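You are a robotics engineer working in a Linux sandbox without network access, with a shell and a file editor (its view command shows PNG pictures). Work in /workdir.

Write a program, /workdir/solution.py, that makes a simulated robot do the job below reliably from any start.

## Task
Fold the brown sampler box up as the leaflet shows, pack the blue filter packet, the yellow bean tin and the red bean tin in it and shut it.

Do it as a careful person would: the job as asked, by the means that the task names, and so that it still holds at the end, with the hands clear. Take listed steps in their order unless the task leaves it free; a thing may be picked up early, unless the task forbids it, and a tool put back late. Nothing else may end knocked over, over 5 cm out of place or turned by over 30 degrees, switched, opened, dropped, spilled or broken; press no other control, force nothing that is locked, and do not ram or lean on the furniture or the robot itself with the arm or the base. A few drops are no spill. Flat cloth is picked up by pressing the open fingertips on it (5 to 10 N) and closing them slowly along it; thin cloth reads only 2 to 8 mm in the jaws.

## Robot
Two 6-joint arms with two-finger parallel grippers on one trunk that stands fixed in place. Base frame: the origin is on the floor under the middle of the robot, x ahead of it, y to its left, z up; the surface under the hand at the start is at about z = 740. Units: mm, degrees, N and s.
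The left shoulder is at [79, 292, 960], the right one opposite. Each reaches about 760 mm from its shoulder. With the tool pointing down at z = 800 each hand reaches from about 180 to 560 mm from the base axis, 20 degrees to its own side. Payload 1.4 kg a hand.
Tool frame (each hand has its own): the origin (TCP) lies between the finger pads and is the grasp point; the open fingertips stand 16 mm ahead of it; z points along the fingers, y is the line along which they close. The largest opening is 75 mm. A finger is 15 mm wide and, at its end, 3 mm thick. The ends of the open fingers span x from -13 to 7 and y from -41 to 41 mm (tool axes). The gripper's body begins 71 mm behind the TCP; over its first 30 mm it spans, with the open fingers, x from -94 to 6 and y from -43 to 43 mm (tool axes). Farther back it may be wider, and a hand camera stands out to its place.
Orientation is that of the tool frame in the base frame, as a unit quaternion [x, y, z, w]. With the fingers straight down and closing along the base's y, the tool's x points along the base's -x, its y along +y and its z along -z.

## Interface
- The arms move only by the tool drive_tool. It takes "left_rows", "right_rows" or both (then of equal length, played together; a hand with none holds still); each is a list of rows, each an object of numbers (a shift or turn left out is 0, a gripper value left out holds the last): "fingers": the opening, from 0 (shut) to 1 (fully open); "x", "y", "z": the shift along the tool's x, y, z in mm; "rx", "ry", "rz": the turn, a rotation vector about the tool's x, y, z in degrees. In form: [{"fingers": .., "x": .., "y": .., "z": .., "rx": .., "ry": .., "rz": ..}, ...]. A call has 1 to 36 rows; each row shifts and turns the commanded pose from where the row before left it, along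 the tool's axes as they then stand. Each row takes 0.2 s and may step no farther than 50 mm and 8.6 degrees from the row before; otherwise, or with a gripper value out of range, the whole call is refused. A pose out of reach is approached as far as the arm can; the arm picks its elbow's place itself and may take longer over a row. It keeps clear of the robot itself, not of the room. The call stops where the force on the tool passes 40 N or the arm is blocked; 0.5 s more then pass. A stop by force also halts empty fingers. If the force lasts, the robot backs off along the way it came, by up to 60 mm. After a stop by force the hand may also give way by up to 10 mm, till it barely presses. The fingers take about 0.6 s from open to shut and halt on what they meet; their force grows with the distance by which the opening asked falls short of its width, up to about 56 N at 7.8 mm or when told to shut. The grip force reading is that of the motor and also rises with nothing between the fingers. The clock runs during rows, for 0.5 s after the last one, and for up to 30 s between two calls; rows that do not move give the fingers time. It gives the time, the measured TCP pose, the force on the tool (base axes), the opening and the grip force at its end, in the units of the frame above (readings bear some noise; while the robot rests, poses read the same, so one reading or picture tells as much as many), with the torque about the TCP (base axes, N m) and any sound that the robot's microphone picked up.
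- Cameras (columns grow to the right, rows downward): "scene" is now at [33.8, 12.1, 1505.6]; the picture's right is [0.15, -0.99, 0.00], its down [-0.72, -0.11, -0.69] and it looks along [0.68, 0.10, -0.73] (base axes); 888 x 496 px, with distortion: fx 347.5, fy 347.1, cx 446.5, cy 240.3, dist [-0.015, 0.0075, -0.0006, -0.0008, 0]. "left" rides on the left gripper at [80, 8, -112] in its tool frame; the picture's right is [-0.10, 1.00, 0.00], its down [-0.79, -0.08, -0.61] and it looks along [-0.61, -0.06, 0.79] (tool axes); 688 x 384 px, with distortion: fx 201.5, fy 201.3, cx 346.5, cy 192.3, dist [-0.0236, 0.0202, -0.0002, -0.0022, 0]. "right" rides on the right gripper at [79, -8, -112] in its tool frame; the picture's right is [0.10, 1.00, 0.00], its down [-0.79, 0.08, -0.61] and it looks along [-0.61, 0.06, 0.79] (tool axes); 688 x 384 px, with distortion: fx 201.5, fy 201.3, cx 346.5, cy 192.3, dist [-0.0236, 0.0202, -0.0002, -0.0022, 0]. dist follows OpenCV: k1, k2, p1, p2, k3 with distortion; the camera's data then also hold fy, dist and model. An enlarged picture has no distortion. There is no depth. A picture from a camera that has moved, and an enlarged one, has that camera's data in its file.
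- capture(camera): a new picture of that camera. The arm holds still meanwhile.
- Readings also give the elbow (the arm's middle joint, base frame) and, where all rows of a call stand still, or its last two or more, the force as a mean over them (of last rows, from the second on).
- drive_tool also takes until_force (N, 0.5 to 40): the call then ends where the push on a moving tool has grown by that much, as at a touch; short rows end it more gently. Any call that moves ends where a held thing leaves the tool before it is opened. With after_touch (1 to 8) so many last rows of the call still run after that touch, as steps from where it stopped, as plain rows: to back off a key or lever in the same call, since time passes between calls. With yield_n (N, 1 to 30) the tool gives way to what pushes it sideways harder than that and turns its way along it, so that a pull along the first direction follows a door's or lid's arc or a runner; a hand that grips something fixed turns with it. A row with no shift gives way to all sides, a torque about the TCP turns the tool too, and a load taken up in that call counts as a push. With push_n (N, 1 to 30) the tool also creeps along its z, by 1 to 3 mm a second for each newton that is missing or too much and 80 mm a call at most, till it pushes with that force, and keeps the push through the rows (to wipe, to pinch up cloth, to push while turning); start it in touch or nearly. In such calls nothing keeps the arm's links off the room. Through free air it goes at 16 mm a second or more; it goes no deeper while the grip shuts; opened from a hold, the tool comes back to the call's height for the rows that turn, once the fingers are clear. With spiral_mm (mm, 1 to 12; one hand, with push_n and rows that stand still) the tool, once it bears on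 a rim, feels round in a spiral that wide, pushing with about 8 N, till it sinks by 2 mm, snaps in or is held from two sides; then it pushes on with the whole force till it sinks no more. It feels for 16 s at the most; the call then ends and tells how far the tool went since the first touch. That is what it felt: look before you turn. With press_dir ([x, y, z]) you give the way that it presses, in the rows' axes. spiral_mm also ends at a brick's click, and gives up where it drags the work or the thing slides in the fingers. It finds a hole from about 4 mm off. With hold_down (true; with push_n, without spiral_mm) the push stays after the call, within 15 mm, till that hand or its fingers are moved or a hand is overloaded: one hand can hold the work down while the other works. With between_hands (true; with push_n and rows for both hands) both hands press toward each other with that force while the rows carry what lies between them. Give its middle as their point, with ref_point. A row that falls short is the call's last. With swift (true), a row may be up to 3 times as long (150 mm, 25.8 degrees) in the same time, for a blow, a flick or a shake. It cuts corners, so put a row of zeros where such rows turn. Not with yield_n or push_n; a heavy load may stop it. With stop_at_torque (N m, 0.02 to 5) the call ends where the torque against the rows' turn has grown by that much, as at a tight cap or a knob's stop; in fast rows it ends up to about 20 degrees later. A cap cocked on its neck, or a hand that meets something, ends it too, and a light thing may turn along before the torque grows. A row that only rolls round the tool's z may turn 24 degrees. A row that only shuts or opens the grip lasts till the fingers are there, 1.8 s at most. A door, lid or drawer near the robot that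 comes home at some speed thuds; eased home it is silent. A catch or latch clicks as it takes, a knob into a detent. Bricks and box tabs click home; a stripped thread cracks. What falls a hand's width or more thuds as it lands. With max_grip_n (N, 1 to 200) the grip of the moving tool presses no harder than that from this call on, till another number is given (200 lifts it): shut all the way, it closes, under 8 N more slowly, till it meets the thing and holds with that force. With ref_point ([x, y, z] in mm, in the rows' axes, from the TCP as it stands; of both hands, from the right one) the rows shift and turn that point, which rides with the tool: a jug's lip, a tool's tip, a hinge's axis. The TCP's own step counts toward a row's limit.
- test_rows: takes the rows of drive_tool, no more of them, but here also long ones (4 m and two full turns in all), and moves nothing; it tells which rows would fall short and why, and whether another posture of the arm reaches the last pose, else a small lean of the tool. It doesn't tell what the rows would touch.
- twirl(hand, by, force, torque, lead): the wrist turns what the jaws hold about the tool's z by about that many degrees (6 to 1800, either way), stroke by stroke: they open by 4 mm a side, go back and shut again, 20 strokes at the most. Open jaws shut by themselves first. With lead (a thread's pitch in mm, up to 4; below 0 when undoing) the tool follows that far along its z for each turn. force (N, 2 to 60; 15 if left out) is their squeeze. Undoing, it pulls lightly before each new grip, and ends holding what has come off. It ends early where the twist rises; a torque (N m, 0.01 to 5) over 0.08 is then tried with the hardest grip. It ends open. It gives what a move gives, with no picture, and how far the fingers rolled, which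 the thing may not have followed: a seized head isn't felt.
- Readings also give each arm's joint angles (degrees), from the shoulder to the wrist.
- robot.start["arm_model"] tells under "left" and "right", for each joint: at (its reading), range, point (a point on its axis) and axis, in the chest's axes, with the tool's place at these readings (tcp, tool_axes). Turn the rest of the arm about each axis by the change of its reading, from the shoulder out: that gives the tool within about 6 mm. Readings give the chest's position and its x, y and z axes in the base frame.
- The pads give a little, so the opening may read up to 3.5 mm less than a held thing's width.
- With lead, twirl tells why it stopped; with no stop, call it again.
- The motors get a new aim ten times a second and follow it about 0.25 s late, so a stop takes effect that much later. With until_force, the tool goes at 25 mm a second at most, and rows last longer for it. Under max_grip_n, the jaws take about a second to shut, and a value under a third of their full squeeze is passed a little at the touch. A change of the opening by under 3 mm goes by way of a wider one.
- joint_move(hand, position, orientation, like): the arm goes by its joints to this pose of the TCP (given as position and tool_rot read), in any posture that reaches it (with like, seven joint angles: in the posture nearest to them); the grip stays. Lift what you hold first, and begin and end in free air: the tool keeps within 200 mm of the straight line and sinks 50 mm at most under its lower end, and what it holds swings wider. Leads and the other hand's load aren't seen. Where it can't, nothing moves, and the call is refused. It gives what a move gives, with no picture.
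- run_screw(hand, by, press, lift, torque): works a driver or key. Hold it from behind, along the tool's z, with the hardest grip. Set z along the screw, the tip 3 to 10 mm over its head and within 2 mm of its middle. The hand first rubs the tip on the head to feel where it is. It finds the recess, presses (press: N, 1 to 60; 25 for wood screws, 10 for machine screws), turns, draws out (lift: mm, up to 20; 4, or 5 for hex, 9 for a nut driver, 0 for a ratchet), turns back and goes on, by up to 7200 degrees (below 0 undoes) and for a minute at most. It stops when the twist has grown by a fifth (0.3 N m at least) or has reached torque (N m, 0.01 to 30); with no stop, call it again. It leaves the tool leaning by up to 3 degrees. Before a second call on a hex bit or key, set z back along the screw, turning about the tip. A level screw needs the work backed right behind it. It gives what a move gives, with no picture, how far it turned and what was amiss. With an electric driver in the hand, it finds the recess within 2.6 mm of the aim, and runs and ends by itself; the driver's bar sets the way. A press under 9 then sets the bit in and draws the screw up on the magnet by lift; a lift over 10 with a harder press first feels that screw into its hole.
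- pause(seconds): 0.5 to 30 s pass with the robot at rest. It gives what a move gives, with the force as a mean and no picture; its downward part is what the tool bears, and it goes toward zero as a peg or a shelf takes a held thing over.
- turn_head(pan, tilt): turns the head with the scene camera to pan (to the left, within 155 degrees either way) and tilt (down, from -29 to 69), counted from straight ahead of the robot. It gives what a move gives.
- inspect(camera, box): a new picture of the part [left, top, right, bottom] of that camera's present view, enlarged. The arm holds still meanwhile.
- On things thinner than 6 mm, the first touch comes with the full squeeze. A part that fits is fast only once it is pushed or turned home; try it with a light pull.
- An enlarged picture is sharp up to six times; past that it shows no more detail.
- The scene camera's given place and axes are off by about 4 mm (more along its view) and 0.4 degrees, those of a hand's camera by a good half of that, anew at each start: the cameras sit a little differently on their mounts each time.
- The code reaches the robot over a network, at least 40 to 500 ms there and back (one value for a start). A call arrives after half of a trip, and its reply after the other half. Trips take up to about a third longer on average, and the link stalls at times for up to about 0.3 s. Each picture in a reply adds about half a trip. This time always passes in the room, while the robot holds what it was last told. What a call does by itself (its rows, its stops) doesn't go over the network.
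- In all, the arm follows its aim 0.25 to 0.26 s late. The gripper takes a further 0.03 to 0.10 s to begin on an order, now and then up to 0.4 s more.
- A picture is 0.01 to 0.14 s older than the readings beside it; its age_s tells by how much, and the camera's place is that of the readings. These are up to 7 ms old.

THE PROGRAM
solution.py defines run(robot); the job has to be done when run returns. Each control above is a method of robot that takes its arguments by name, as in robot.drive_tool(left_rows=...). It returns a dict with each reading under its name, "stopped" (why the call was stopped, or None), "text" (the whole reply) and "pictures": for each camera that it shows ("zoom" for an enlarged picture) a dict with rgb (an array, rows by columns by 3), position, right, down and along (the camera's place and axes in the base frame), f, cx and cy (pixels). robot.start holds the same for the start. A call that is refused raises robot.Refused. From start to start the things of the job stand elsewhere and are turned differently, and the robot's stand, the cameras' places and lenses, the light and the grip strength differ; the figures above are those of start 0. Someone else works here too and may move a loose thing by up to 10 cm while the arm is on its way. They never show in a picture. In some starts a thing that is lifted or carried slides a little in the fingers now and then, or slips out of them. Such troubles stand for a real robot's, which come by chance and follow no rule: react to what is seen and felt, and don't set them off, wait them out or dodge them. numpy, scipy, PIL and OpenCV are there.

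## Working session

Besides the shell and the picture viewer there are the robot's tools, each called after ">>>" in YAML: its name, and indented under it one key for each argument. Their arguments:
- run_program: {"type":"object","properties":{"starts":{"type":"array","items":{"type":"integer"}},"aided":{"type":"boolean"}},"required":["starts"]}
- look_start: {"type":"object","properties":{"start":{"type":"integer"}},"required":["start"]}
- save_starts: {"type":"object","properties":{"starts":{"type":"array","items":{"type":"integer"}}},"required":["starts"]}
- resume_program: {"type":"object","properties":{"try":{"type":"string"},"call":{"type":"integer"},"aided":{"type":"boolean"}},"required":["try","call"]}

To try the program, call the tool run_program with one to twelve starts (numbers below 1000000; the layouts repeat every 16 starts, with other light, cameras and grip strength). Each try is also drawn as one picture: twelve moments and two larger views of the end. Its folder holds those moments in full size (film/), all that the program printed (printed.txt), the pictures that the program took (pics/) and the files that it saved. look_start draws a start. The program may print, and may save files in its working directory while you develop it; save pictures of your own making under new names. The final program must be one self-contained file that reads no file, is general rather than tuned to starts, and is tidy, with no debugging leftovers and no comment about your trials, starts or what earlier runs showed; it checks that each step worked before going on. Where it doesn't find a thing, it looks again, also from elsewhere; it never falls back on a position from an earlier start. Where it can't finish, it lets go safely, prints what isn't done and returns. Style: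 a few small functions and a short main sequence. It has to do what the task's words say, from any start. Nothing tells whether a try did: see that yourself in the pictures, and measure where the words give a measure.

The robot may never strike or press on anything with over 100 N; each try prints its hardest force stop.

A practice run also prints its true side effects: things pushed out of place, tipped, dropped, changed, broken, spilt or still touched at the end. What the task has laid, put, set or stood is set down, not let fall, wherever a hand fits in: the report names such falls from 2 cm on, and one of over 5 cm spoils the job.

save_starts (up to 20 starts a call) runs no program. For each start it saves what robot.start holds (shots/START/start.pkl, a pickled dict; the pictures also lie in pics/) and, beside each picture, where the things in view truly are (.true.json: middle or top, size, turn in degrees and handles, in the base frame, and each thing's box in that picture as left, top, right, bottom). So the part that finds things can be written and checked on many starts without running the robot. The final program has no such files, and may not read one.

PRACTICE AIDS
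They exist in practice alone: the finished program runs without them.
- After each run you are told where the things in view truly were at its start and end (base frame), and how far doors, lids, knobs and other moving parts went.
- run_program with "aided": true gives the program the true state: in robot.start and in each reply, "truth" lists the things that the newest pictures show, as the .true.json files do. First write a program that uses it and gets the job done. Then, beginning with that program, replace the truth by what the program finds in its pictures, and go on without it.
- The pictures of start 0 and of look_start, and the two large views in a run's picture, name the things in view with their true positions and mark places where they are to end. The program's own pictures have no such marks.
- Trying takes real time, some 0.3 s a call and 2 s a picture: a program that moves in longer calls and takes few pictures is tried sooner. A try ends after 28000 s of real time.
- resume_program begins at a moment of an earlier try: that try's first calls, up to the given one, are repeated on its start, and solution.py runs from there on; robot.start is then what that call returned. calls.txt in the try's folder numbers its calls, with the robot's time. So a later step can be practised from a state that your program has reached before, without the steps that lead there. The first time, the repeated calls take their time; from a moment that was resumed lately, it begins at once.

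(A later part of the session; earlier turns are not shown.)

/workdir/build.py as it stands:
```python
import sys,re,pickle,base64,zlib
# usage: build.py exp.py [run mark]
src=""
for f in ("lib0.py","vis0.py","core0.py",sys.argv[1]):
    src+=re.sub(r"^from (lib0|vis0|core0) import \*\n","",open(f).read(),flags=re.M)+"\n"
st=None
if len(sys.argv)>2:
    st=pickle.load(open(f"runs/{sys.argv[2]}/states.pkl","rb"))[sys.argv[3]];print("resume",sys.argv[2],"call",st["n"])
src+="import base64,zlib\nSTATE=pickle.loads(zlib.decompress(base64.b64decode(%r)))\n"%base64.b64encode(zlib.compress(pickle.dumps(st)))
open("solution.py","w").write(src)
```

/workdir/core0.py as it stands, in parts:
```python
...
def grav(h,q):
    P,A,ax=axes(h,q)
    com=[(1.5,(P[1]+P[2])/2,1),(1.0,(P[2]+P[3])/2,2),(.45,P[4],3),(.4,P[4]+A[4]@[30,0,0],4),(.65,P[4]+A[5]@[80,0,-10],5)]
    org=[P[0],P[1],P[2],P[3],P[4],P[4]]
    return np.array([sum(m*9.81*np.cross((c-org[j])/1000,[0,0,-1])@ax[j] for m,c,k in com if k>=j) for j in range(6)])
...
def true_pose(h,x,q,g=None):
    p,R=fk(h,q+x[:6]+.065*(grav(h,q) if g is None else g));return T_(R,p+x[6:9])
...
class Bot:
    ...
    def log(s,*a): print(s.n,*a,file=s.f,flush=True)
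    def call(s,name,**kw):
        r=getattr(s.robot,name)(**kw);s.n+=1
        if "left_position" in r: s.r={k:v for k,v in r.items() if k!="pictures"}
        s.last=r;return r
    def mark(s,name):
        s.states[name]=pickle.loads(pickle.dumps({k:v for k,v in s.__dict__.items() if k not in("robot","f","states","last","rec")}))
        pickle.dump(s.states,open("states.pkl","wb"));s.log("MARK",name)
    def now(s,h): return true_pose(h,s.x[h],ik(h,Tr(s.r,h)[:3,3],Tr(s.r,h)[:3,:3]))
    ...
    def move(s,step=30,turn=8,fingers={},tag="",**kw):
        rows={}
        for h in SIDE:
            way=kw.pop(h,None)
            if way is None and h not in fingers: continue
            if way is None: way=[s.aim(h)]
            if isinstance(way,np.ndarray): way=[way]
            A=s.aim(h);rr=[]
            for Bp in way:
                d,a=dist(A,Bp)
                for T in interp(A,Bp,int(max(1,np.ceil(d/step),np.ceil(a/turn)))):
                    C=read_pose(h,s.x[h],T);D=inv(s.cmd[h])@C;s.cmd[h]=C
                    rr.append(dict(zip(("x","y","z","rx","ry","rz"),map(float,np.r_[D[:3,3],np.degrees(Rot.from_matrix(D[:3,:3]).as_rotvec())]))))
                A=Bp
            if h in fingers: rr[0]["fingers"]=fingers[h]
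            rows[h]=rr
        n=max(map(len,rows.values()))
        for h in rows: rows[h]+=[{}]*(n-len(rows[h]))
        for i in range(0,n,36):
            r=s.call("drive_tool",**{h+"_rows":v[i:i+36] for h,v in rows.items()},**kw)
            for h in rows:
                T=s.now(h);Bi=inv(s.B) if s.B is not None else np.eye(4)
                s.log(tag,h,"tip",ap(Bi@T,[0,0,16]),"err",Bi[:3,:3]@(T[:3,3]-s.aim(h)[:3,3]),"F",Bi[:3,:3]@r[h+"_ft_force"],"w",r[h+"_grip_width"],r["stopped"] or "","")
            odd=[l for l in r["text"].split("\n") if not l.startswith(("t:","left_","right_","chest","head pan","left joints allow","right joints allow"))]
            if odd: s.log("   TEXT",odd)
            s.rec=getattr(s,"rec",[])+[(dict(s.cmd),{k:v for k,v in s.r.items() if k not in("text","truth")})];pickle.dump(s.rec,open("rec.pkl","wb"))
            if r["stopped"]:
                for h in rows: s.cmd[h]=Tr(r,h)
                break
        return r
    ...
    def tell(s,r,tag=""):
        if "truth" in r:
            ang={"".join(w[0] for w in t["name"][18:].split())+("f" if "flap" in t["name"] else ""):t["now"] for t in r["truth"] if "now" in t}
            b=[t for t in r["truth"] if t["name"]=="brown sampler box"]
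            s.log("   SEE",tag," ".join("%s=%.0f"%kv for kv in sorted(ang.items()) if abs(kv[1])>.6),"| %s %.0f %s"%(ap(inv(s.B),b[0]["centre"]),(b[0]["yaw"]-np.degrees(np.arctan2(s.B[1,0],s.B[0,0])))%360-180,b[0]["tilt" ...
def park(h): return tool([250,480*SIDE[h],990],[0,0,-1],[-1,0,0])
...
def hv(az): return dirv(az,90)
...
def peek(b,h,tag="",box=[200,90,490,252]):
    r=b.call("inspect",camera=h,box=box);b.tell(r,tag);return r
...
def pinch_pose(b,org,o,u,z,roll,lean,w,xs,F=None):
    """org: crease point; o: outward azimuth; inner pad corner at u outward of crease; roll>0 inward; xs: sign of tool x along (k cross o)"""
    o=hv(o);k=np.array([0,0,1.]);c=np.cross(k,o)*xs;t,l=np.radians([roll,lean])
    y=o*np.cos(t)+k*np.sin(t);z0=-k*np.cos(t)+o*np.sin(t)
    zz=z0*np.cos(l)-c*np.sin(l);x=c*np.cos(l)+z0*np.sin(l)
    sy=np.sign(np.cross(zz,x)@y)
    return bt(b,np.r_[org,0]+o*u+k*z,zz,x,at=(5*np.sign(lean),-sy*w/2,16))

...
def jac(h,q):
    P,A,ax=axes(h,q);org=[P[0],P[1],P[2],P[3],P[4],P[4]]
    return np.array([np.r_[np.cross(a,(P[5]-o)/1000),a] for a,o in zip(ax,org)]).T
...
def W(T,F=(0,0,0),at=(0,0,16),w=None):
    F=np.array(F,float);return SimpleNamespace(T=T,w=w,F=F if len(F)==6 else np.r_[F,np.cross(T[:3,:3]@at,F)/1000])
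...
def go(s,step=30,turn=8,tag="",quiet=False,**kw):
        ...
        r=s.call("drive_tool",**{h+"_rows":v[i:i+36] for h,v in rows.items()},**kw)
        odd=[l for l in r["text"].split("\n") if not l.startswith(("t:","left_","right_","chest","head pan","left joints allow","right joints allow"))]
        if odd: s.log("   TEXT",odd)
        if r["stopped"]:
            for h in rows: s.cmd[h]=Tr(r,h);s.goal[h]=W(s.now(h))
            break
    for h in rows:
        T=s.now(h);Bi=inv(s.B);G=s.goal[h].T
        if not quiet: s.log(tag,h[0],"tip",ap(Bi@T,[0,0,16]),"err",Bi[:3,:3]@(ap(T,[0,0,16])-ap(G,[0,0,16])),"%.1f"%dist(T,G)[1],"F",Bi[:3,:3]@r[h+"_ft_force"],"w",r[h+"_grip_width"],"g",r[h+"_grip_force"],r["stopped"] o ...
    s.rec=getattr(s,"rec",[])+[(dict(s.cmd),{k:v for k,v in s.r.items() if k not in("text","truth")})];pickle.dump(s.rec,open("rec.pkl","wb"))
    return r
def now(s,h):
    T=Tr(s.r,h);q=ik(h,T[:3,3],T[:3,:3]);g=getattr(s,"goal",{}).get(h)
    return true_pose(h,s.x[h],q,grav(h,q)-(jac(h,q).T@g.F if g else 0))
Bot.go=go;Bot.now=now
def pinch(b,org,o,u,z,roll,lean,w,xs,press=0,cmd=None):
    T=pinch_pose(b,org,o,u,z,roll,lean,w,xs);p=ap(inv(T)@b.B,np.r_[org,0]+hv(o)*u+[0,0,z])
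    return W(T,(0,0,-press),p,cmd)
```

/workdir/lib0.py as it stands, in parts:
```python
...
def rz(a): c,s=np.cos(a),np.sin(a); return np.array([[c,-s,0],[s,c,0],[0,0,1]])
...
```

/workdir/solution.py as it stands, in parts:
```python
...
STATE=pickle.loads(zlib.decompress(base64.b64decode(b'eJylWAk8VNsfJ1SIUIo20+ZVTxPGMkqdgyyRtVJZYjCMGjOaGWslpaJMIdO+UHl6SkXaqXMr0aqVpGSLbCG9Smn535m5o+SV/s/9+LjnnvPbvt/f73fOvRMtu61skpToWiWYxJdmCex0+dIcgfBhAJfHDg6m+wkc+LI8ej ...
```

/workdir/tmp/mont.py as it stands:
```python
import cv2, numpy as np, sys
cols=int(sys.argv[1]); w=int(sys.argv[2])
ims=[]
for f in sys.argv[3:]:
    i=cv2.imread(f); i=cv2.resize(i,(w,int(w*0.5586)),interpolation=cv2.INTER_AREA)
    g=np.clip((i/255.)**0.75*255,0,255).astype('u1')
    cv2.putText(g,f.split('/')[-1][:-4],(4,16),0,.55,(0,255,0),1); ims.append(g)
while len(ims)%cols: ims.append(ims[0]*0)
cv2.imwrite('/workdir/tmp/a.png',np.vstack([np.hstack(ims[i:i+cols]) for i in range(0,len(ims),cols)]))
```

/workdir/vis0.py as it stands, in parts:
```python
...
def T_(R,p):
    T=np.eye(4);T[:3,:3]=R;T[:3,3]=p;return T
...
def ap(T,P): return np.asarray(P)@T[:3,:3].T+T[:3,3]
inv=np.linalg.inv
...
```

View /workdir/tmp/a.png

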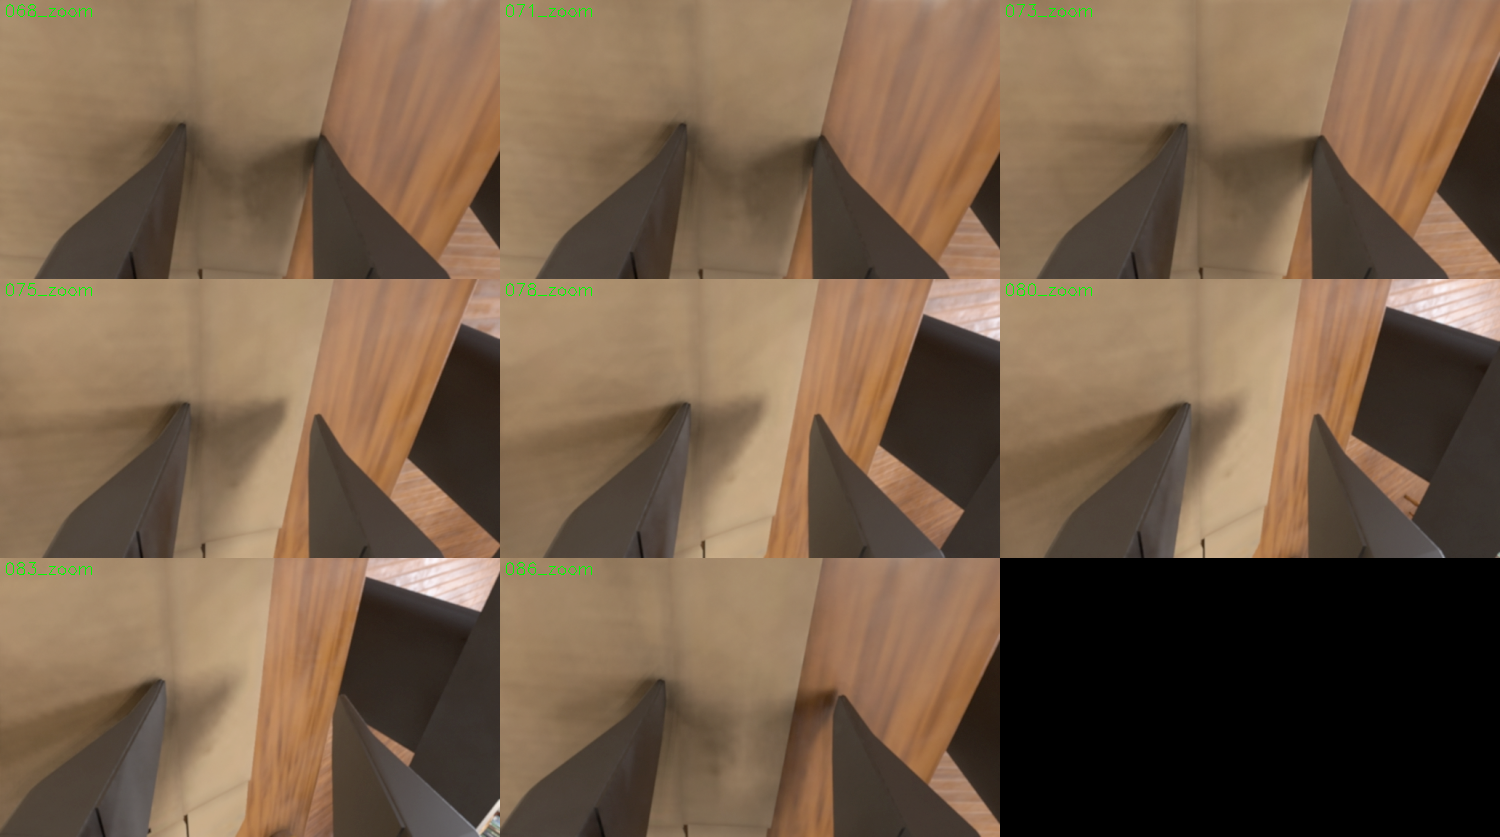

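```bash
cd /workdir; sed -i 's/"%s=%.0f"%kv/"%s=%.1f"%kv/' core0.py; cat > e4.py <<'E'
def run(robot):
    b=Bot(robot,STATE)
    P=lambda z,t,w,press=0,cmd=None,u=-13:pinch(b,(-86.5,0),180,u,z,t,0,w+6,1,press,cmd)
    S=lambda:peek(b,"right",box=[300,110,415,175])
    b.go(right=40,max_grip_n=7.);S()
    for t in (3,8,10,12,14,16,18,21,24,28,33,38):
        b.go(right=P(2,t,63-t/20,22),turn=2,tag="t%d"%t);S()
        if b.r["right_grip_force"]<1 or b.r["right_grip_width"]<45: break
    b.mark("rolled")
E
python3 build.py e4.py 014_start6 down
```

```text
resume 014_start6 call 53
```

>>> resume_program:
  try: "014_start6"
  call: 53
  aided: true

```text
start 6: the program ran to its end; ended at 95 s after 8 calls; force stops 0; side effects: sampler is still touched; picture: runs/015_start6/film.png
truly, at the start (base frame, mm): brown sampler box middle [429.0, -128.0, 741.0], turned 177.0 degrees; blue filter packet middle [647.0, -15.0, 749.0], turned -3.0 degrees; brown sampler box inside top [429.0, -130.0, 743.0], turned 177.0 degrees; yellow bean tin middle [262.0, 92.0, 750.0], turned 103.0 degrees; red bean tin middle [657.0, 79.0, 750.0], turned -140.0 degrees; brown sampler box right side middle [316.0, -122.0, 741.0], turned to 0.0 degrees (shut 90.0, open 0.0); brown sampler box right back ear middle [310.0, -239.0, 741.0], turned to 0.0 degrees (shut 90.0, open 0.0); brown sampler box back wall middle [423.0, -246.0, 741.0], turned to -0.0 degrees (shut 90.0, open 0.0); brown sampler box right front ear middle [323.0, -5.0, 741.0], turned to -0.0 degrees (shut 90.0, open 0.0); brown sampler box front wall middle [436.0, -10.0, 741.0], turned to -0.0 degrees (shut 90.0, open 0.0); brown sampler box left side middle [542.0, -135.0, 741.0],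 turned to 0.0 degrees (shut 90.0, open 0.0); brown sampler box left back ear middle [535.0, -252.0, 741.0], turned to 0.0 degrees (shut 90.0, open 0.0); brown sampler box right lid wing middle [313.0, -357.0, 741.0], turned to 0.0 degrees (shut 90.0, open 0.0); brown sampler box inner wall middle [439.0, 49.0, 741.0], turned to -0.0 degrees (shut 90.0, open 0.0); brown sampler box wall top middle [438.0, 20.0, 741.0], turned to -0.0 degrees (shut 90.0, open 0.0); brown sampler box lid middle [416.0, -359.0, 741.0], turned to 0.0 degrees (shut 90.0, open 0.0)
truly, at the end (base frame, mm): brown sampler box middle [427.0, -127.0, 741.0], turned 177.0 degrees; blue filter packet middle [647.0, -15.0, 749.0], turned -3.0 degrees; brown sampler box inside top [427.0, -129.0, 743.0], turned 177.0 degrees; yellow bean tin middle [262.0, 92.0, 750.0], turned 103.0 degrees; red bean tin middle [657.0, 79.0, 750.0], turned -140.0 degrees; brown sampler box right side middle [314.0, -122.0, 741.0], turned to 0.1 degrees (shut 90.0, open 0.0); brown sampler box right back ear middle [308.0, -239.0, 742.0], turned to 0.1 degrees (shut 90.0, open 0.0); brown sampler box right front ear middle [320.0, -4.0, 742.0], turned to 0.0 degrees (shut 90.0, open 0.0); brown sampler box back wall middle [421.0, -246.0, 742.0], turned to 0.1 degrees (shut 90.0, open 0.0); brown sampler box front wall middle [433.0, -9.0, 742.0], turned to 0.0 degrees (shut 90.0, open 0.0); brown sampler box wall top middle [434.0, 21.0, 742.0], turned to -0.0 degrees (shut 90.0, open 0.0); brown sampler box inner wall middle [436.0, 50.0, 742.0], turned to -0.0 degrees (shut 90.0, open 0.0); brown sampler box left side middle [540.0, -133.0, 742.0], turned to -0.0 degrees (shut 90.0, open 0.0); brown sampler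 box right lid wing middle [312.0, -357.0, 742.0], turned to 0.0 degrees (shut 90.0, open 0.0); brown sampler box left back ear middle [534.0, -251.0, 742.0], turned to 0.0 degrees (shut 90.0, open 0.0); brown sampler box left front ear middle [546.0, -16.0, 742.0], turned to 0.0 degrees (shut 90.0, open 0.0)
truly, parts that move: brown sampler box right side turns from 90 (shut) to 0 (open) degrees: 0 at the start, 0 to 10.9 on the way, 0.1 at the end; brown sampler box right back ear turns from 90 (shut) to 0 (open) degrees: 0 at the start, 0 to 0.1 on the way, 0.1 at the end; brown sampler box back wall turns from 90 (shut) to 0 (open) degrees: -0 at the start, -0 to 0.1 on the way, 0.1 at the end; brown sampler box right front ear turns from 90 (shut) to 0 (open) degrees: -0 at the start, -0 to -0 on the way, 0 at the end; brown sampler box front wall turns from 90 (shut) to 0 (open) degrees: -0 at the start, -0 to -0 on the way, 0 at the end; brown sampler box left side turns from 90 (shut) to 0 (open) degrees: 0 at the start, 0 to 0 on the way, -0 at the end; brown sampler box left back ear turns from 90 (shut) to 0 (open) degrees: 0 at the start, 0 to 0 on the way, 0 at the end; brown sampler box right lid wing turns from 90 (shut) to 0 (open) degrees: 0 at the start, 0 to 0 on the way, 0 at the end
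```

```bash
cd /workdir; d=$(ls -d runs/* | tail -1); cat $d/log.txt; python3 tmp/mont.py 4 400 $d/pics/*zoom.png
```

```text
54  r tip [-112.     1.2    0.5] err [-4.   1.2  0. ] 1.3 F [-2.3  2.2 24.3] w 56.0 g 10.7 
55    SEE   | [-1.2  0.4  1. ] 0 0
56 t3 r tip [-110.1    2.4    4.1] err [-2.2  2.4  0.3] 0.9 F [-2.7  1.  22.4] w 56.2 g 10.2 
57    SEE  rs=5.7 | [-1.2  0.4  1. ] 0 0
58 t8 r tip [-109.6    2.1    6.5] err [-2.1  2.1 -0.2] 0.6 F [-1.9  1.3 24.1] w 55.8 g 9.1 
59    SEE  rs=10.9 | [-1.2  0.4  1. ] 0 0
60 t10 r tip [-108.1    1.9    7.1] err [-0.9  1.9 -0.9] 0.5 F [-1.4  1.7 20.8] w 53.5 g 0.0 
61    SEE   | [-2.2  0.3  1. ] 0 0
61 MARK rolled
```

```bash
cd /workdir; cat >> core0.py <<'E'
def retruth(b,r):
    t=[t for t in r["truth"] if t["name"]=="brown sampler box"]
    if t: b.B=T_(rz(np.radians(t[0]["yaw"]-180)),np.r_[t[0]["centre"][:2],740])
def angles(r): return {"".join(w[0] for w in t["name"][18:].split())+("f" if "flap" in t["name"] else ""):t["now"] for t in r["truth"] if "now" in t}
E
cat > e4.py <<'E'
def run(robot):
    b=Bot(robot,STATE)
    S=lambda:peek(b,"right",box=[290,105,425,180])
    for sq,lean,u,turn in ((10,0,-6,8),(20,0,-6,8),(5,0,-6,8),(10,15,-6,8),(10,-15,-6,8),(10,0,-14,8)):
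        b.log("VARIANT",sq,lean,u,turn)
        w=56-u
        P=lambda z,t,w,press=0,cmd=None:pinch(b,(-86.5,0),180,u-3,z,t,lean,w+6,1,press,cmd)
        b.go(right=[P(30,-2.5,w,cmd=w),P(8,-2.5,w)],quiet=True,max_grip_n=200.)
        b.go(right=P(2,-3,w,8),step=5)
        b.go(right=P(2,-3,w-3,8,cmd=w-7))
        b.go(right=P(2,-3,w-3,26))
        b.go(right=40,max_grip_n=float(sq))
        b.go(right=P(2,25,w-4,26),turn=turn);r=S()
        if angles(r)["rs"]>15: break
        b.go(right=P(30,0,w,cmd=w),quiet=True,max_grip_n=200.)
        retruth(b,r)
    b.mark("rolled")
E
python3 build.py e4.py 006_start6 cal
```

```text
resume 006_start6 call 48
```

>>> resume_program:
  try: "006_start6"
  call: 48
  aided: true

```text
start 6: the program ran to its end; ended at 107 s after 15 calls; force stops 0; side effects: sampler is still touched; sampler right side is still touched; picture: runs/016_start6/film.png
truly, at the start (base frame, mm): brown sampler box middle [429.0, -128.0, 741.0], turned 177.0 degrees; blue filter packet middle [647.0, -15.0, 749.0], turned -3.0 degrees; brown sampler box inside top [429.0, -130.0, 743.0], turned 177.0 degrees; yellow bean tin middle [262.0, 92.0, 750.0], turned 103.0 degrees; red bean tin middle [657.0, 79.0, 750.0], turned -140.0 degrees; brown sampler box right side middle [316.0, -122.0, 741.0], turned to 0.0 degrees (shut 90.0, open 0.0); brown sampler box right back ear middle [310.0, -239.0, 741.0], turned to 0.0 degrees (shut 90.0, open 0.0); brown sampler box back wall middle [423.0, -246.0, 741.0], turned to -0.0 degrees (shut 90.0, open 0.0); brown sampler box right front ear middle [323.0, -5.0, 741.0], turned to -0.0 degrees (shut 90.0, open 0.0); brown sampler box front wall middle [436.0, -10.0, 741.0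], turned to -0.0 degrees (shut 90.0, open 0.0); brown sampler box left side middle [542.0, -135.0, 741.0], turned to 0.0 degrees (shut 90.0, open 0.0); brown sampler box left back ear middle [535.0, -252.0, 741.0], turned to 0.0 degrees (shut 90.0, open 0.0); brown sampler box right lid wing middle [313.0, -357.0, 741.0], turned to 0.0 degrees (shut 90.0, open 0.0); brown sampler box inner wall middle [439.0, 49.0, 741.0], turned to -0.0 degrees (shut 90.0, open 0.0); brown sampler box wall top middle [438.0, 20.0, 741.0], turned to -0.0 degrees (shut 90.0, open 0.0); brown sampler box lid middle [416.0, -359.0, 741.0], turned to 0.0 degrees (shut 90.0, open 0.0)
truly, at the end (base frame, mm): brown sampler box middle [428.0, -127.0, 741.0], turned 177.0 degrees; blue filter packet middle [647.0, -15.0, 749.0], turned -3.0 degrees; brown sampler box inside top [428.0, -129.0, 743.0], turned 177.0 degrees; yellow bean tin middle [262.0, 92.0, 750.0], turned 103.0 degrees; red bean tin middle [657.0, 79.0, 750.0], turned -140.0 degrees; brown sampler box right side middle [320.0, -122.0, 757.0], turned to 35.2 degrees (shut 90.0, open 0.0); brown sampler box right back ear middle [314.0, -239.0, 757.0], turned to 0.1 degrees (shut 90.0, open 0.0); brown sampler box right front ear middle [326.0, -4.0, 757.0], turned to -0.0 degrees (shut 90.0, open 0.0); brown sampler box back wall middle [422.0, -245.0, 742.0], turned to 0.1 degrees (shut 90.0, open 0.0); brown sampler box front wall middle [434.0, -9.0, 742.0], turned to 0.1 degrees (shut 90.0, open 0.0); brown sampler box wall top middle [436.0, 21.0, 742.0], turned to -0.0 degrees (shut 90.0, open 0.0); brown sampler box inner wall middle [437.0, 50.0, 742.0], turned to -0.0 degrees (shut 90.0, open 0.0); brown sampler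 box left side middle [541.0, -133.0, 742.0], turned to -0.0 degrees (shut 90.0, open 0.0); brown sampler box right lid wing middle [313.0, -356.0, 742.0], turned to 0.0 degrees (shut 90.0, open 0.0); brown sampler box left back ear middle [535.0, -251.0, 742.0], turned to 0.0 degrees (shut 90.0, open 0.0); brown sampler box left front ear middle [547.0, -16.0, 742.0], turned to 0.0 degrees (shut 90.0, open 0.0)
truly, parts that move: brown sampler box right side turns from 90 (shut) to 0 (open) degrees: 0 at the start, 0 to 35.2 on the way, 35.2 at the end; brown sampler box right back ear turns from 90 (shut) to 0 (open) degrees: 0 at the start, 0 to 0.1 on the way, 0.1 at the end; brown sampler box back wall turns from 90 (shut) to 0 (open) degrees: -0 at the start, -0 to 0.2 on the way, 0.1 at the end; brown sampler box right front ear turns from 90 (shut) to 0 (open) degrees: -0 at the start, -0 to -0 on the way, -0 at the end; brown sampler box front wall turns from 90 (shut) to 0 (open) degrees: -0 at the start, -0 to 0.1 on the way, 0.1 at the end; brown sampler box left side turns from 90 (shut) to 0 (open) degrees: 0 at the start, 0 to 0 on the way, -0 at the end; brown sampler box left back ear turns from 90 (shut) to 0 (open) degrees: 0 at the start, 0 to 0 on the way, 0 at the end; brown sampler box right lid wing turns from 90 (shut) to 0 (open) degrees: 0 at the start, 0 to 0 on the way, 0 at the end
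```

```bash
cd /workdir; d=$(ls -d runs/* | tail -1); cat $d/log.txt; python3 tmp/mont.py 4 400 $d/pics/*zoom.png
```

```text
48 VARIANT 10 0 -6 8
50  r tip [-115.6    0.9    1.1] err [-4.1  0.9  0.9] 1.2 F [-0.7 -0.7  8.2] w 61.9 g 0.0 
51  r tip [-112.7    0.     0.3] err [-2.7  0.   0. ] 0.7 F [-2.2  0.3  9.1] w 54.9 g 0.1 
52  r tip [-114.3   -0.7   -0.5] err [-4.3 -0.7 -0.8] 1.1 F [-0.   2.3 27.6] w 54.9 g 0.2 
53  r tip [-113.6   -0.8   -0.4] err [-3.7 -0.8 -0.7] 1.0 F [-0.2  2.9 29.2] w 53.6 g 8.4 
54  r tip [-103.3    1.1   11.5] err [ 3.2  1.1 -4. ] 1.0 F [ 1.8  2.1 20.6] w 40.1 g 0.2 
55    SEE  rs=6.8 | [-1.2  0.4  1. ] 0 0
56 VARIANT 20 0 -6 8
58  r tip [-115.4    0.1    0.6] err [-4.   0.1  0.4] 1.0 F [-0.2  1.7  9.3] w 61.6 g 0.0 
59  r tip [-113.    -0.2    0.8] err [-3.  -0.2  0.5] 0.7 F [-2.1 -0.1  8.9] w 54.5 g 0.0 
60  r tip [-114.4   -0.5    0.3] err [-4.4 -0.5 -0. ] 1.2 F [-1.1  0.8 27.2] w 54.5 g 0.1 
61  r tip [-112.9   -0.8   -0.2] err [-2.9 -0.8 -0.5] 1.0 F [-0.3  1.2 27.5] w 51.3 g 18.3 
62  r tip [-106.8    0.5   14.1] err [-0.3  0.5 -1.4] 0.5 F [-2.8 -0.5 22.2] w 49.4 g 18.9 
63    SEE  rs=35.2 | [-0.1  1.   1. ] 0 0
63 MARK rolled
```

```bash
cd /workdir; cat >> core0.py <<'E'
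def clamp_pose(b,org,o,a,r,xs,lean=0,press=0,cmd=None,off=0):
    """tool along the panel (angle a from flat), tip r from the crease, off toward the inside"""
    T=pinch_pose(b,org,o,0,1.4,a-90,lean,0,xs);O=hv(o);t=np.radians(a)
    T[:3,3]+=b.B[:3,:3]@((O*np.cos(t)+[0,0,np.sin(t)])*r+(-O*np.sin(t)+[0,0,np.cos(t)])*off)
    return W(T,(0,0,-press),(0,0,16),cmd)
E
cat > e4.py <<'E'
def run(robot):
    b=Bot(robot,STATE)
    S=lambda:peek(b,"right",box=[200,70,490,232])
    P=lambda z,t,w,press=0,cmd=None,u=-6:pinch(b,(-86.5,0),180,u-3,z,t,0,w+6,1,press,cmd)
    b.go(right=P(2,38,58,26),turn=8);r=S()
    b.go(right=P(2,38,58,10))
    b.go(right=P(2,38,75,10,cmd=75),max_grip_n=200.);S()
    b.call("pause",seconds=5);S()
    b.go(right=[P(2,-25,75,12,u=-3)]);S()
    b.mark("open")
    for w in (60,45,30,15,2):
        b.go(right=P(2,-25*w/75,w,12,cmd=w,u=-3));S()
    b.mark("clamped")
    C=lambda a,**k:clamp_pose(b,(-86.5,0),180,a,15,1,**k)
    for a in (90,100,110,120,130):
        b.go(right=C(a-10,cmd=20),quiet=True)
        b.go(right=0,quiet=True)
        b.go(right=C(a,press=3),turn=4,tag="a%d"%a);S()
        b.go(right=[C(a-10),20,C(a-25)],quiet=True);S()
    b.mark("folded")
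E
python3 build.py e4.py 016_start6 rolled
```

```text
resume 016_start6 call 63
```

>>> resume_program:
  try: "016_start6"
  call: 63
  aided: true

```text
start 6: the program ran to its end; ended at 170 s after 49 calls; force stops 3, the hardest at 52 N; side effects: none; picture: runs/017_start6/film.png
truly, at the start (base frame, mm): brown sampler box middle [429.0, -128.0, 741.0], turned 177.0 degrees; blue filter packet middle [647.0, -15.0, 749.0], turned -3.0 degrees; brown sampler box inside top [429.0, -130.0, 743.0], turned 177.0 degrees; yellow bean tin middle [262.0, 92.0, 750.0], turned 103.0 degrees; red bean tin middle [657.0, 79.0, 750.0], turned -140.0 degrees; brown sampler box right side middle [316.0, -122.0, 741.0], turned to 0.0 degrees (shut 90.0, open 0.0); brown sampler box right back ear middle [310.0, -239.0, 741.0], turned to 0.0 degrees (shut 90.0, open 0.0); brown sampler box back wall middle [423.0, -246.0, 741.0], turned to -0.0 degrees (shut 90.0, open 0.0); brown sampler box right front ear middle [323.0, -5.0, 741.0], turned to -0.0 degrees (shut 90.0, open 0.0); brown sampler box front wall middle [436.0, -10.0, 741.0], turned to -0.0 degrees (shut 90.0, open 0.0); brown sampler box left side middle [542.0, -135.0, 741.0], turned to 0.0 degrees (shut 90.0, open 0.0); brown sampler box left back ear middle [535.0, -252.0, 741.0], turned to 0.0 degrees (shut 90.0, open 0.0); brown sampler box right lid wing middle [313.0, -357.0, 741.0], turned to 0.0 degrees (shut 90.0, open 0.0); brown sampler box inner wall middle [439.0, 49.0, 741.0], turned to -0.0 degrees (shut 90.0, open 0.0); brown sampler box wall top middle [438.0, 20.0, 741.0], turned to -0.0 degrees (shut 90.0, open 0.0); brown sampler box lid middle [416.0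, -359.0, 741.0], turned to 0.0 degrees (shut 90.0, open 0.0)
truly, at the end (base frame, mm): brown sampler box middle [462.0, -136.0, 741.0], turned 176.0 degrees; blue filter packet middle [647.0, -15.0, 749.0], turned -3.0 degrees; brown sampler box inside top [462.0, -138.0, 743.0], turned 176.0 degrees; yellow bean tin middle [262.0, 92.0, 750.0], turned 103.0 degrees; red bean tin middle [657.0, 79.0, 750.0], turned -140.0 degrees; brown sampler box right side middle [351.0, -128.0, 750.0], turned to 19.2 degrees (shut 90.0, open 0.0); brown sampler box right back ear middle [343.0, -246.0, 750.0], turned to 0.1 degrees (shut 90.0, open 0.0); brown sampler box right front ear middle [359.0, -11.0, 750.0], turned to -0.0 degrees (shut 90.0, open 0.0); brown sampler box back wall middle [454.0, -254.0, 741.0], turned to 0.0 degrees (shut 90.0, open 0.0); brown sampler box front wall middle [471.0, -18.0, 742.0], turned to 0.0 degrees (shut 90.0, open 0.0); brown sampler box wall top middle [473.0, 11.0, 742.0], turned to -0.0 degrees (shut 90.0, open 0.0); brown sampler box inner wall middle [475.0, 41.0, 742.0], turned to -0.0 degrees (shut 90.0, open 0.0); brown sampler box left side middle [575.0, -145.0, 742.0], turned to 0.0 degrees (shut 90.0, open 0.0); brown sampler box right lid wing middle [343.0, -363.0, 742.0], turned to 0.2 degrees (shut 90.0, open 0.0); brown sampler box left back ear middle [567.0, -262.0, 742.0], turned to 0.1 degrees (shut 90.0, open 0.0); brown sampler box lid middle [446.0, -367.0, 741.0], turned to -0.0 degrees (shut 90.0, open 0.0)
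truly, parts that move: brown sampler box right side turns from 90 (shut) to 0 (open) degrees: 0 at the start, 0 to 52.4 on the way, 19.2 at the end; brown sampler box right back ear turns from 90 (shut) to 0 (open) degrees: 0 at the start, 0 to 0.1 on the way, 0.1 at the end; brown sampler box back wall turns from 90 (shut) to 0 (open) degrees: -0 at the start, -0.1 to 0.2 on the way, 0 at the end; brown sampler box right front ear turns from 90 (shut) to 0 (open) degrees: -0 at the start, -0 to -0 on the way, -0 at the end; brown sampler box front wall turns from 90 (shut) to 0 (open) degrees: -0 at the start, -0 to 0.2 on the way, 0 at the end; brown sampler box left side turns from 90 (shut) to 0 (open) degrees: 0 at the start, 0 to 0.1 on the way, 0 at the end; brown sampler box left back ear turns from 90 (shut) to 0 (open) degrees: 0 at the start, 0 to 0.3 on the way, 0.1 at the end; brown sampler box right lid wing turns from 90 (shut) to 0 (open) degrees: 0 at the start, 0 to 0.2 on the way, 0.2 at the end
```

```bash
cd /workdir; d=$(ls -d runs/* | tail -1); cat $d/log.txt; python3 tmp/mont.py 5 340 $d/pics/*zoom.png
```

```text
64  r tip [-103.    -0.    18.3] err [-0.2 -0.  -3.4] 0.5 F [-3.6 -1.5 21.4] w 48.9 g 17.6 
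65    SEE  rs=50.2 | [-0.1  1.   1. ] 0 0
66  r tip [-105.2   -1.1   21.7] err [-2.5 -1.1 -0. ] 0.6 F [1.7 2.3 7.7] w 42.2 g 12.0 
67  r tip [-112.1    1.2   26.9] err [-2.7  1.2 -0.1] 1.1 F [4.1 2.5 7. ] w 74.5 g 0.1 
68    SEE  rs=24.2 | [-0.1  1.   1. ] 0 0
70    SEE  rs=24.2 | [-0.1  1.   1. ] 0 0
71    TEXT ['stops so far: 1, the hardest at 47 N', 'stopped in row 8 (right hand): the force on the tool passed its limit at 47 N (the readings are from after the stop); the commanded pose is now the measured one']
71  r tip [-122.6    0.2    2.3] err [-1.5 -1.4 -1.6] 0.4 F [0.8 2.5 8.2] w 74.8 g 0.2 stopped in row 8 (right hand): the force on the tool passed its limit at 47 N (the readings are from after the stop); the commanded pose is now the measured one
72    SEE  rs=24.2 | [-0.1  1.   1. ] 0 0
72 MARK open
73    TEXT ['stops so far: 2, the hardest at 52 N', 'stopped in row 2 (right hand): the force on the tool passed its limit at 52 N (the readings are from after the stop); the commanded pose is now the measured one']
73  r tip [-126.6   -0.3    4.9] err [-1.4 -1.4 -1.5] 0.4 F [0.2 1.9 5.6] w 59.9 g 0.0 stopped in row 2 (right hand): the force on the tool passed its limit at 52 N (the readings are from after the stop); the commanded pose is now the measured one
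74    SEE  rs=21.1 | [-4.1  1.8  1. ] 0 0
75    TEXT ['stops so far: 3, the hardest at 52 N', 'stopped in row 2 (right hand): the force on the tool passed its limit at 46 N (the readings are from after the stop); the commanded pose is now the measured one']
75  r tip [-128.    -2.1    3.3] err [-1.4 -1.3 -1.5] 0.4 F [0.1 3.5 4.1] w 44.7 g 0.0 stopped in row 2 (right hand): the force on the tool passed its limit at 46 N (the readings are from after the stop); the commanded pose is now the measured one
76    SEE  rs=18.2 | [-4.1  1.8  1. ] 1 0
77    TEXT ['stops so far: 3, the hardest at 52 N']
77  r tip [-108.7   -7.2    1.9] err [-10.5  -7.2   3.1] 2.5 F [-9.7  3.1 29.2] w 31.8 g 10.3 
78    SEE  rs=15.2 | [10.4 -6.5  2. ] -1 0
79    TEXT ['stops so far: 3, the hardest at 52 N']
79  r tip [-109.    -8.8    5.6] err [-18.1  -8.8   4.6] 4.1 F [-8.8  3.3 29.4] w 28.1 g 52.4 
80    SEE  rs=23.6 | [10.4 -6.5  2. ] -1 0
81    TEXT ['stops so far: 3, the hardest at 52 N']
81  r tip [-107.1   -9.6    8.7] err [-22.6  -9.6   6.7] 5.4 F [-9.3  5.  30.8] w 28.1 g 52.0 
82    SEE  rs=29.6 | [10.4 -6.5  1. ] 0 0
82 MARK clamped
83    TEXT ['stops so far: 3, the hardest at 52 N']
84    TEXT ['stops so far: 3, the hardest at 52 N']
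85    TEXT ['stops so far: 3, the hardest at 52 N']
85 a90 r tip [-88.9  -8.2  26. ] err [-2.4 -8.2  9.6] 2.6 F [-5.3  2.5 27. ] w 11.2 g 52.1 
86    SEE  rs=50.4 | [25.3 -5.7  1. ] -1 0
87    TEXT ['stops so far: 3, the hardest at 52 N']
88    SEE  rs=25.3 | [28.3 -5.5  1. ] -1 0
89    TEXT ['stops so far: 3, the hardest at 52 N']
90    TEXT ['stops so far: 3, the hardest at 52 N']
91    TEXT ['stops so far: 3, the hardest at 52 N']
91 a100 r tip [-85.9  -3.7  26.1] err [-2.  -3.7  9.9] 1.4 F [-3.1  2.2 25. ] w 13.4 g 52.2 
92    SEE  rs=48.5 | [30.3 -5.4  1. ] -1 0
93    TEXT ['stops so far: 3, the hardest at 52 N']
94    SEE  rs=24.1 | [31.3 -5.4  1. ] -2 0
95    TEXT ['stops so far: 3, the hardest at 52 N']
96    TEXT ['stops so far: 3, the hardest at 52 N']
97    TEXT ['stops so far: 3, the hardest at 52 N']
97 a110 r tip [-87.9  -2.7  25.1] err [-6.5 -2.7  9.6] 2.1 F [-1.   3.8 18.7] w 13.3 g 52.4 
98    SEE  rs=38.4 | [33.3 -5.3  1. ] -2 0
99    TEXT ['stops so far: 3, the hardest at 52 N']
100    SEE  rs=21.8 | [34.3 -5.2  1. ] -2 0
101    TEXT ['stops so far: 3, the hardest at 52 N']
102    TEXT ['stops so far: 3, the hardest at 52 N']
103    TEXT ['stops so far: 3, the hardest at 52 N']
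103 a120 r tip [-79.  -2.  12.] err [-0.  -2.  -2.4] 0.8 F [-5.  -3.1  2.6] w 0.2 g 40.5 
104    SEE  rs=17.9 | [36.3 -5.1  1. ] -2 0
105    TEXT ['stops so far: 3, the hardest at 52 N']
106    SEE  rs=18.0 | [34.3 -5.2  1. ] -1 0
107    TEXT ['stops so far: 3, the hardest at 52 N']
108    TEXT ['stops so far: 3, the hardest at 52 N']
108 LIMIT right -1.1586870019632158
109    TEXT ['stops so far: 3, the hardest at 52 N']
109 a130 r tip [-77.6  -2.1  10.1] err [-0.7 -2.1 -2.7] 1.1 F [-5.6 -1.6  2.5] w 0.1 g 39.9 
110    SEE  rs=15.3 | [34.3 -5.2  1. ] -2 0
111    TEXT ['stops so far: 3, the hardest at 52 N']
112    SEE  rs=19.2 | [34.4 -6.2  1. ] -1 0
112 MARK folded
```

```bash
cd /workdir; python3 - <<'E'
s=open('core0.py').read()
s=s.replace('''g=getattr(s,"goal",{}).get(h)
    return true_pose(h,s.x[h],q,grav(h,q)-(jac(h,q).T@g.F if g else 0))''','''F=np.r_[s.r[h+"_ft_force"],s.r[h+"_torque"]]
    return true_pose(h,s.x[h],q,grav(h,q)+(jac(h,q).T@F if np.linalg.norm(F[:3])>5 else 0))''')
s=s.replace('"right joints allow"))]\n        if odd','"right joints allow","stop"))]\n        if odd')
s=s.replace('r[h+"_grip_force"],r["stopped"] or "")','r[h+"_grip_force"],(r["stopped"] or "")[:90])')
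s+='''
def crease(b,x,y,az): return b.B@T_(rz(np.radians(az)),[x,y,0])
def hand(K,xs,P,roll,s=0,depth=0):
    r=np.radians(roll);out=np.array([np.cos(r),0,np.sin(r)]);z=np.array([np.sin(r),0,-np.cos(r)])
    return K@T_(np.column_stack([[0,xs,0],xs*out,z]),np.array([P[0],0,P[1]])-s*out-(16-depth)*z)
def up(T,dz): return T_(T[:3,:3],T[:3,3]+[0,0,dz])
def edge(L,a): a=np.radians(a);return np.array([L*np.cos(a),L*np.sin(a)+1.4])
def land(b,h,T):
    for dz in (-3,-5,-7,-9):
        b.go(**{h:up(T,dz)},step=4,tag="land")
        if b.r[h+"_ft_force"][2]>5: break
    return up(T,b.now(h)[2,3]-T[2,3])
def lift(b,h,K,L,xs,roll=38,sq=20,press=28):
    w=min(75,L+22);T=hand(K,xs,(L+8,0),-2.2,w/2)
    b.go(**{h:[W(up(T,70),w=w),up(T,7)]},max_grip_n=200.,tag="above")
    T=land(b,h,T)
    b.go(**{h:W(T,(0,0,-press+4))},tag="press")
    b.go(**{h:L-12},max_grip_n=float(sq),tag="squeeze")
    w=b.r[h+"_grip_width"]+1.5;at=np.array([0,-xs*(w/2+2),16]);P=ap(inv(K)@b.now(h),at)[[0,2]];b.log("pivot",P,"edge",ap(inv(K)@b.now(h),[0,xs*w/2,16]))
    b.go(**{h:[W(hand(K,xs,P,r,-(w-max(r,0)/12)/2-2),(0,0,-press),at) for r in np.linspace(0,roll,8)]},tag="roll")
    ok=b.r[h+"_grip_force"]>sq/2
    peek(b,h)
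    b.go(**{h:[W(hand(K,xs,P,roll,-w/2),(0,0,-8),at,w=75),hand(K,xs,P+[0,6],roll,-39)]},max_grip_n=200.,tag="release")
    return ok
def bend(b,h,K,L,xs,a0=24,over=118,tilt=15,D=20,M=.3):
    b.go(**{h:[hand(K,xs,(-8,15),0,-37.5),W(hand(K,xs,edge(L,a0),-tilt,30,D),w=48)]},tag="straddle");peek(b,h)
    way=[]
    for a in np.linspace(a0,90-tilt,6):
        m=np.radians(90-tilt-a);w=D*np.tan(m)+2.8/np.cos(m)
        way.append(W(hand(K,xs,edge(L,a)+[0,2],-tilt,w/2,D),w=max(w-4,0)))
    b.go(**{h:way},step=5,tag="raise");peek(b,h)
    way=[W(hand(K,xs,edge(L,a),a-90,0,D),np.r_[0,0,-2,-M*K[:3,1]]) for a in np.linspace(90-tilt,over,7)[1:]]
    b.go(**{h:way},tag="over");peek(b,h)
    T=hand(K,xs,edge(L,90),0,0,D)
    b.go(**{h:[hand(K,xs,edge(L,(over+90)/2),(over-90)/2,0,D),T]},tag="back")
    b.go(**{h:[30,T,up(T,50)]},tag="off");return peek(b,h)
'''
open('core0.py','w').write(s)
E
cat > e5.py <<'E'
def run(robot):
    b=Bot(robot,STATE)
    K=crease(b,-86.5,-20,180)
    if not lift(b,"right",K,53,1): return
    b.mark("l1")
    retruth(b,peek(b,"right"));K=crease(b,-86.5,-20,180)
    retruth(b,bend(b,"right",K,53,1))
    b.mark("b1")
    K=crease(b,86.5,-20,0)
    if not lift(b,"right",K,53,-1): return
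    b.mark("l2")
    retruth(b,peek(b,"right"));K=crease(b,86.5,-20,0)
    retruth(b,bend(b,"right",K,53,-1))
    b.mark("b2")
E
python3 build.py e5.py 006_start6 cal
```

```text
resume 006_start6 call 48
```

>>> resume_program:
  try: "006_start6"
  call: 48
  aided: true

```text
start 6: the program ran to its end; ended at 95 s after 8 calls; force stops 0; side effects: none; picture: runs/018_start6/film.png
truly, at the start (base frame, mm): brown sampler box middle [429.0, -128.0, 741.0], turned 177.0 degrees; blue filter packet middle [647.0, -15.0, 749.0], turned -3.0 degrees; brown sampler box inside top [429.0, -130.0, 743.0], turned 177.0 degrees; yellow bean tin middle [262.0, 92.0, 750.0], turned 103.0 degrees; red bean tin middle [657.0, 79.0, 750.0], turned -140.0 degrees; brown sampler box right side middle [316.0, -122.0, 741.0], turned to 0.0 degrees (shut 90.0, open 0.0); brown sampler box right back ear middle [310.0, -239.0, 741.0], turned to 0.0 degrees (shut 90.0, open 0.0); brown sampler box back wall middle [423.0, -246.0, 741.0], turned to -0.0 degrees (shut 90.0, open 0.0); brown sampler box right front ear middle [323.0, -5.0, 741.0], turned to -0.0 degrees (shut 90.0, open 0.0); brown sampler box front wall middle [436.0, -10.0, 741.0], turned to -0.0 degrees (shut 90.0, open 0.0); brown sampler box left side middle [542.0, -135.0, 741.0], turned to 0.0 degrees (shut 90.0, open 0.0); brown sampler box left back ear middle [535.0, -252.0, 741.0], turned to 0.0 degrees (shut 90.0, open 0.0); brown sampler box right lid wing middle [313.0, -357.0, 741.0], turned to 0.0 degrees (shut 90.0, open 0.0); brown sampler box inner wall middle [439.0, 49.0, 741.0], turned to -0.0 degrees (shut 90.0, open 0.0); brown sampler box wall top middle [438.0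, 20.0, 741.0], turned to -0.0 degrees (shut 90.0, open 0.0); brown sampler box lid middle [416.0, -359.0, 741.0], turned to 0.0 degrees (shut 90.0, open 0.0)
truly, at the end (base frame, mm): brown sampler box middle [428.0, -128.0, 742.0], turned 177.0 degrees; blue filter packet middle [647.0, -15.0, 749.0], turned -3.0 degrees; brown sampler box inside top [428.0, -130.0, 743.0], turned 177.0 degrees; yellow bean tin middle [262.0, 92.0, 750.0], turned 103.0 degrees; red bean tin middle [657.0, 79.0, 750.0], turned -140.0 degrees; brown sampler box right side middle [316.0, -121.0, 748.0], turned to 13.0 degrees (shut 90.0, open 0.0); brown sampler box right back ear middle [309.0, -239.0, 748.0], turned to 0.1 degrees (shut 90.0, open 0.0); brown sampler box back wall middle [421.0, -246.0, 742.0], turned to 0.1 degrees (shut 90.0, open 0.0); brown sampler box right front ear middle [323.0, -4.0, 747.0], turned to 0.0 degrees (shut 90.0, open 0.0); brown sampler box front wall middle [435.0, -10.0, 742.0], turned to 0.3 degrees (shut 90.0, open 0.0); brown sampler box wall top middle [437.0, 20.0, 742.0], turned to -0.1 degrees (shut 90.0, open 0.0); brown sampler box right lid wing middle [312.0, -356.0, 742.0], turned to 0.0 degrees (shut 90.0, open 0.0); brown sampler box left side middle [541.0, -135.0, 742.0], turned to -0.0 degrees (shut 90.0, open 0.0); brown sampler box inner wall middle [438.0, 49.0, 742.0], turned to -0.0 degrees (shut 90.0, open 0.0); brown sampler box lid middle [414.0, -359.0, 742.0], turned to -0.1 degrees (shut 90.0, open 0.0); brown sampler box left back ear middle [534.0, -252.0, 742.0], turned to 0.0 degrees (shut 90.0, open 0.0)
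truly, parts that move: brown sampler box right side turns from 90 (shut) to 0 (open) degrees: 0 at the start, 0 to 13 on the way, 13 at the end; brown sampler box right back ear turns from 90 (shut) to 0 (open) degrees: 0 at the start, 0 to 0.1 on the way, 0.1 at the end; brown sampler box back wall turns from 90 (shut) to 0 (open) degrees: -0 at the start, -0 to 0.2 on the way, 0.1 at the end; brown sampler box right front ear turns from 90 (shut) to 0 (open) degrees: -0 at the start, -0 to -0 on the way, 0 at the end; brown sampler box front wall turns from 90 (shut) to 0 (open) degrees: -0 at the start, -0 to 0.3 on the way, 0.3 at the end; brown sampler box left side turns from 90 (shut) to 0 (open) degrees: 0 at the start, 0 to 0 on the way, -0 at the end; brown sampler box left back ear turns from 90 (shut) to 0 (open) degrees: 0 at the start, 0 to 0 on the way, 0 at the end; brown sampler box right lid wing turns from 90 (shut) to 0 (open) degrees: 0 at the start, 0 to 0 on the way, 0 at the end
```

```bash
cd /workdir; d=$(ls -d runs/* | tail -1); cat $d/log.txt; python3 tmp/mont.py 4 400 $d/pics/*zoom.png
```

```text
49 above r tip [-110.6  -20.     9.9] err [-0.5 -0.   1.5] 0.3 F [-0.2  0.6  1.3] w 75.1 g 0.0 
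50 land r tip [-110.1  -19.2    0.2] err [-0.   0.8  1.7] 0.4 F [-0.1 -0.5  4.5] w 75.1 g 0.0 
51 land r tip [-108.5  -18.4    0.8] err [1.5 1.6 4.4] 0.5 F [ 2.3  2.  10.3] w 75.0 g 0.1 
52 press r tip [-110.1  -18.4    0.4] err [-0.1  1.6 -0.4] 0.7 F [ 0.9  1.3 24.7] w 74.6 g 0.0 
53 squeeze r tip [-109.6  -17.4    1. ] err [0.5 2.6 0.2] 0.7 F [-2.   2.3 27.8] w 62.6 g 15.9 
53 pivot [-11.    2.5] edge [55.1 -2.8 -0.3]
54 roll r tip [-97.7 -19.   14.3] err [ 3.5  1.  -8.1] 1.5 F [-0.7 -1.4 20.9] w 41.4 g 0.0 
55    SEE  rs=13.0 | [-2.2  0.3  1. ] 0 0
56 release r tip [-110.2  -21.3   33.3] err [-3.9 -1.3  0.8] 1.2 F [ 2.2  0.4 -1. ] w 74.8 g 0.1 
```

```bash
cd /workdir; python3 - <<'E'
s=open('core0.py').read()
s=s.replace('''    b.go(**{h:[W(hand(K,xs,P,r,-(w-max(r,0)/12)/2-2),(0,0,-press),at) for r in np.linspace(0,roll,8)]},tag="roll")
''','''    for r in np.linspace(0,roll,7): b.go(**{h:W(hand(K,xs,P,r,-(w-max(r,0)/12)/2-2),(0,0,-press),at)},tag="roll%d"%r)
''').replace("{h:L-12}","{h:0}")
open('core0.py','w').write(s)
E
cat > e5.py <<'E'
def run(robot):
    b=Bot(robot,STATE)
    for x,az,xs,sq in ((-86.5,180,1,26),(86.5,0,-1,20)):
        K=crease(b,x,-20,az)
        lift(b,"right",K,53,xs,sq=sq,press=30)
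        b.mark("l%d"%az)
        r=peek(b,"right");retruth(b,r);K=crease(b,x,-20,az)
        a=angles(r)["rs" if az else "ls"]
        if a>10: retruth(b,bend(b,"right",K,53,xs,a0=a,D=min(20,a*.9)))
        else: b.go(right=up(b.goal["right"].T,60))
        b.mark("b%d"%az)
E
python3 build.py e5.py 006_start6 cal
```

```text
resume 006_start6 call 48
```

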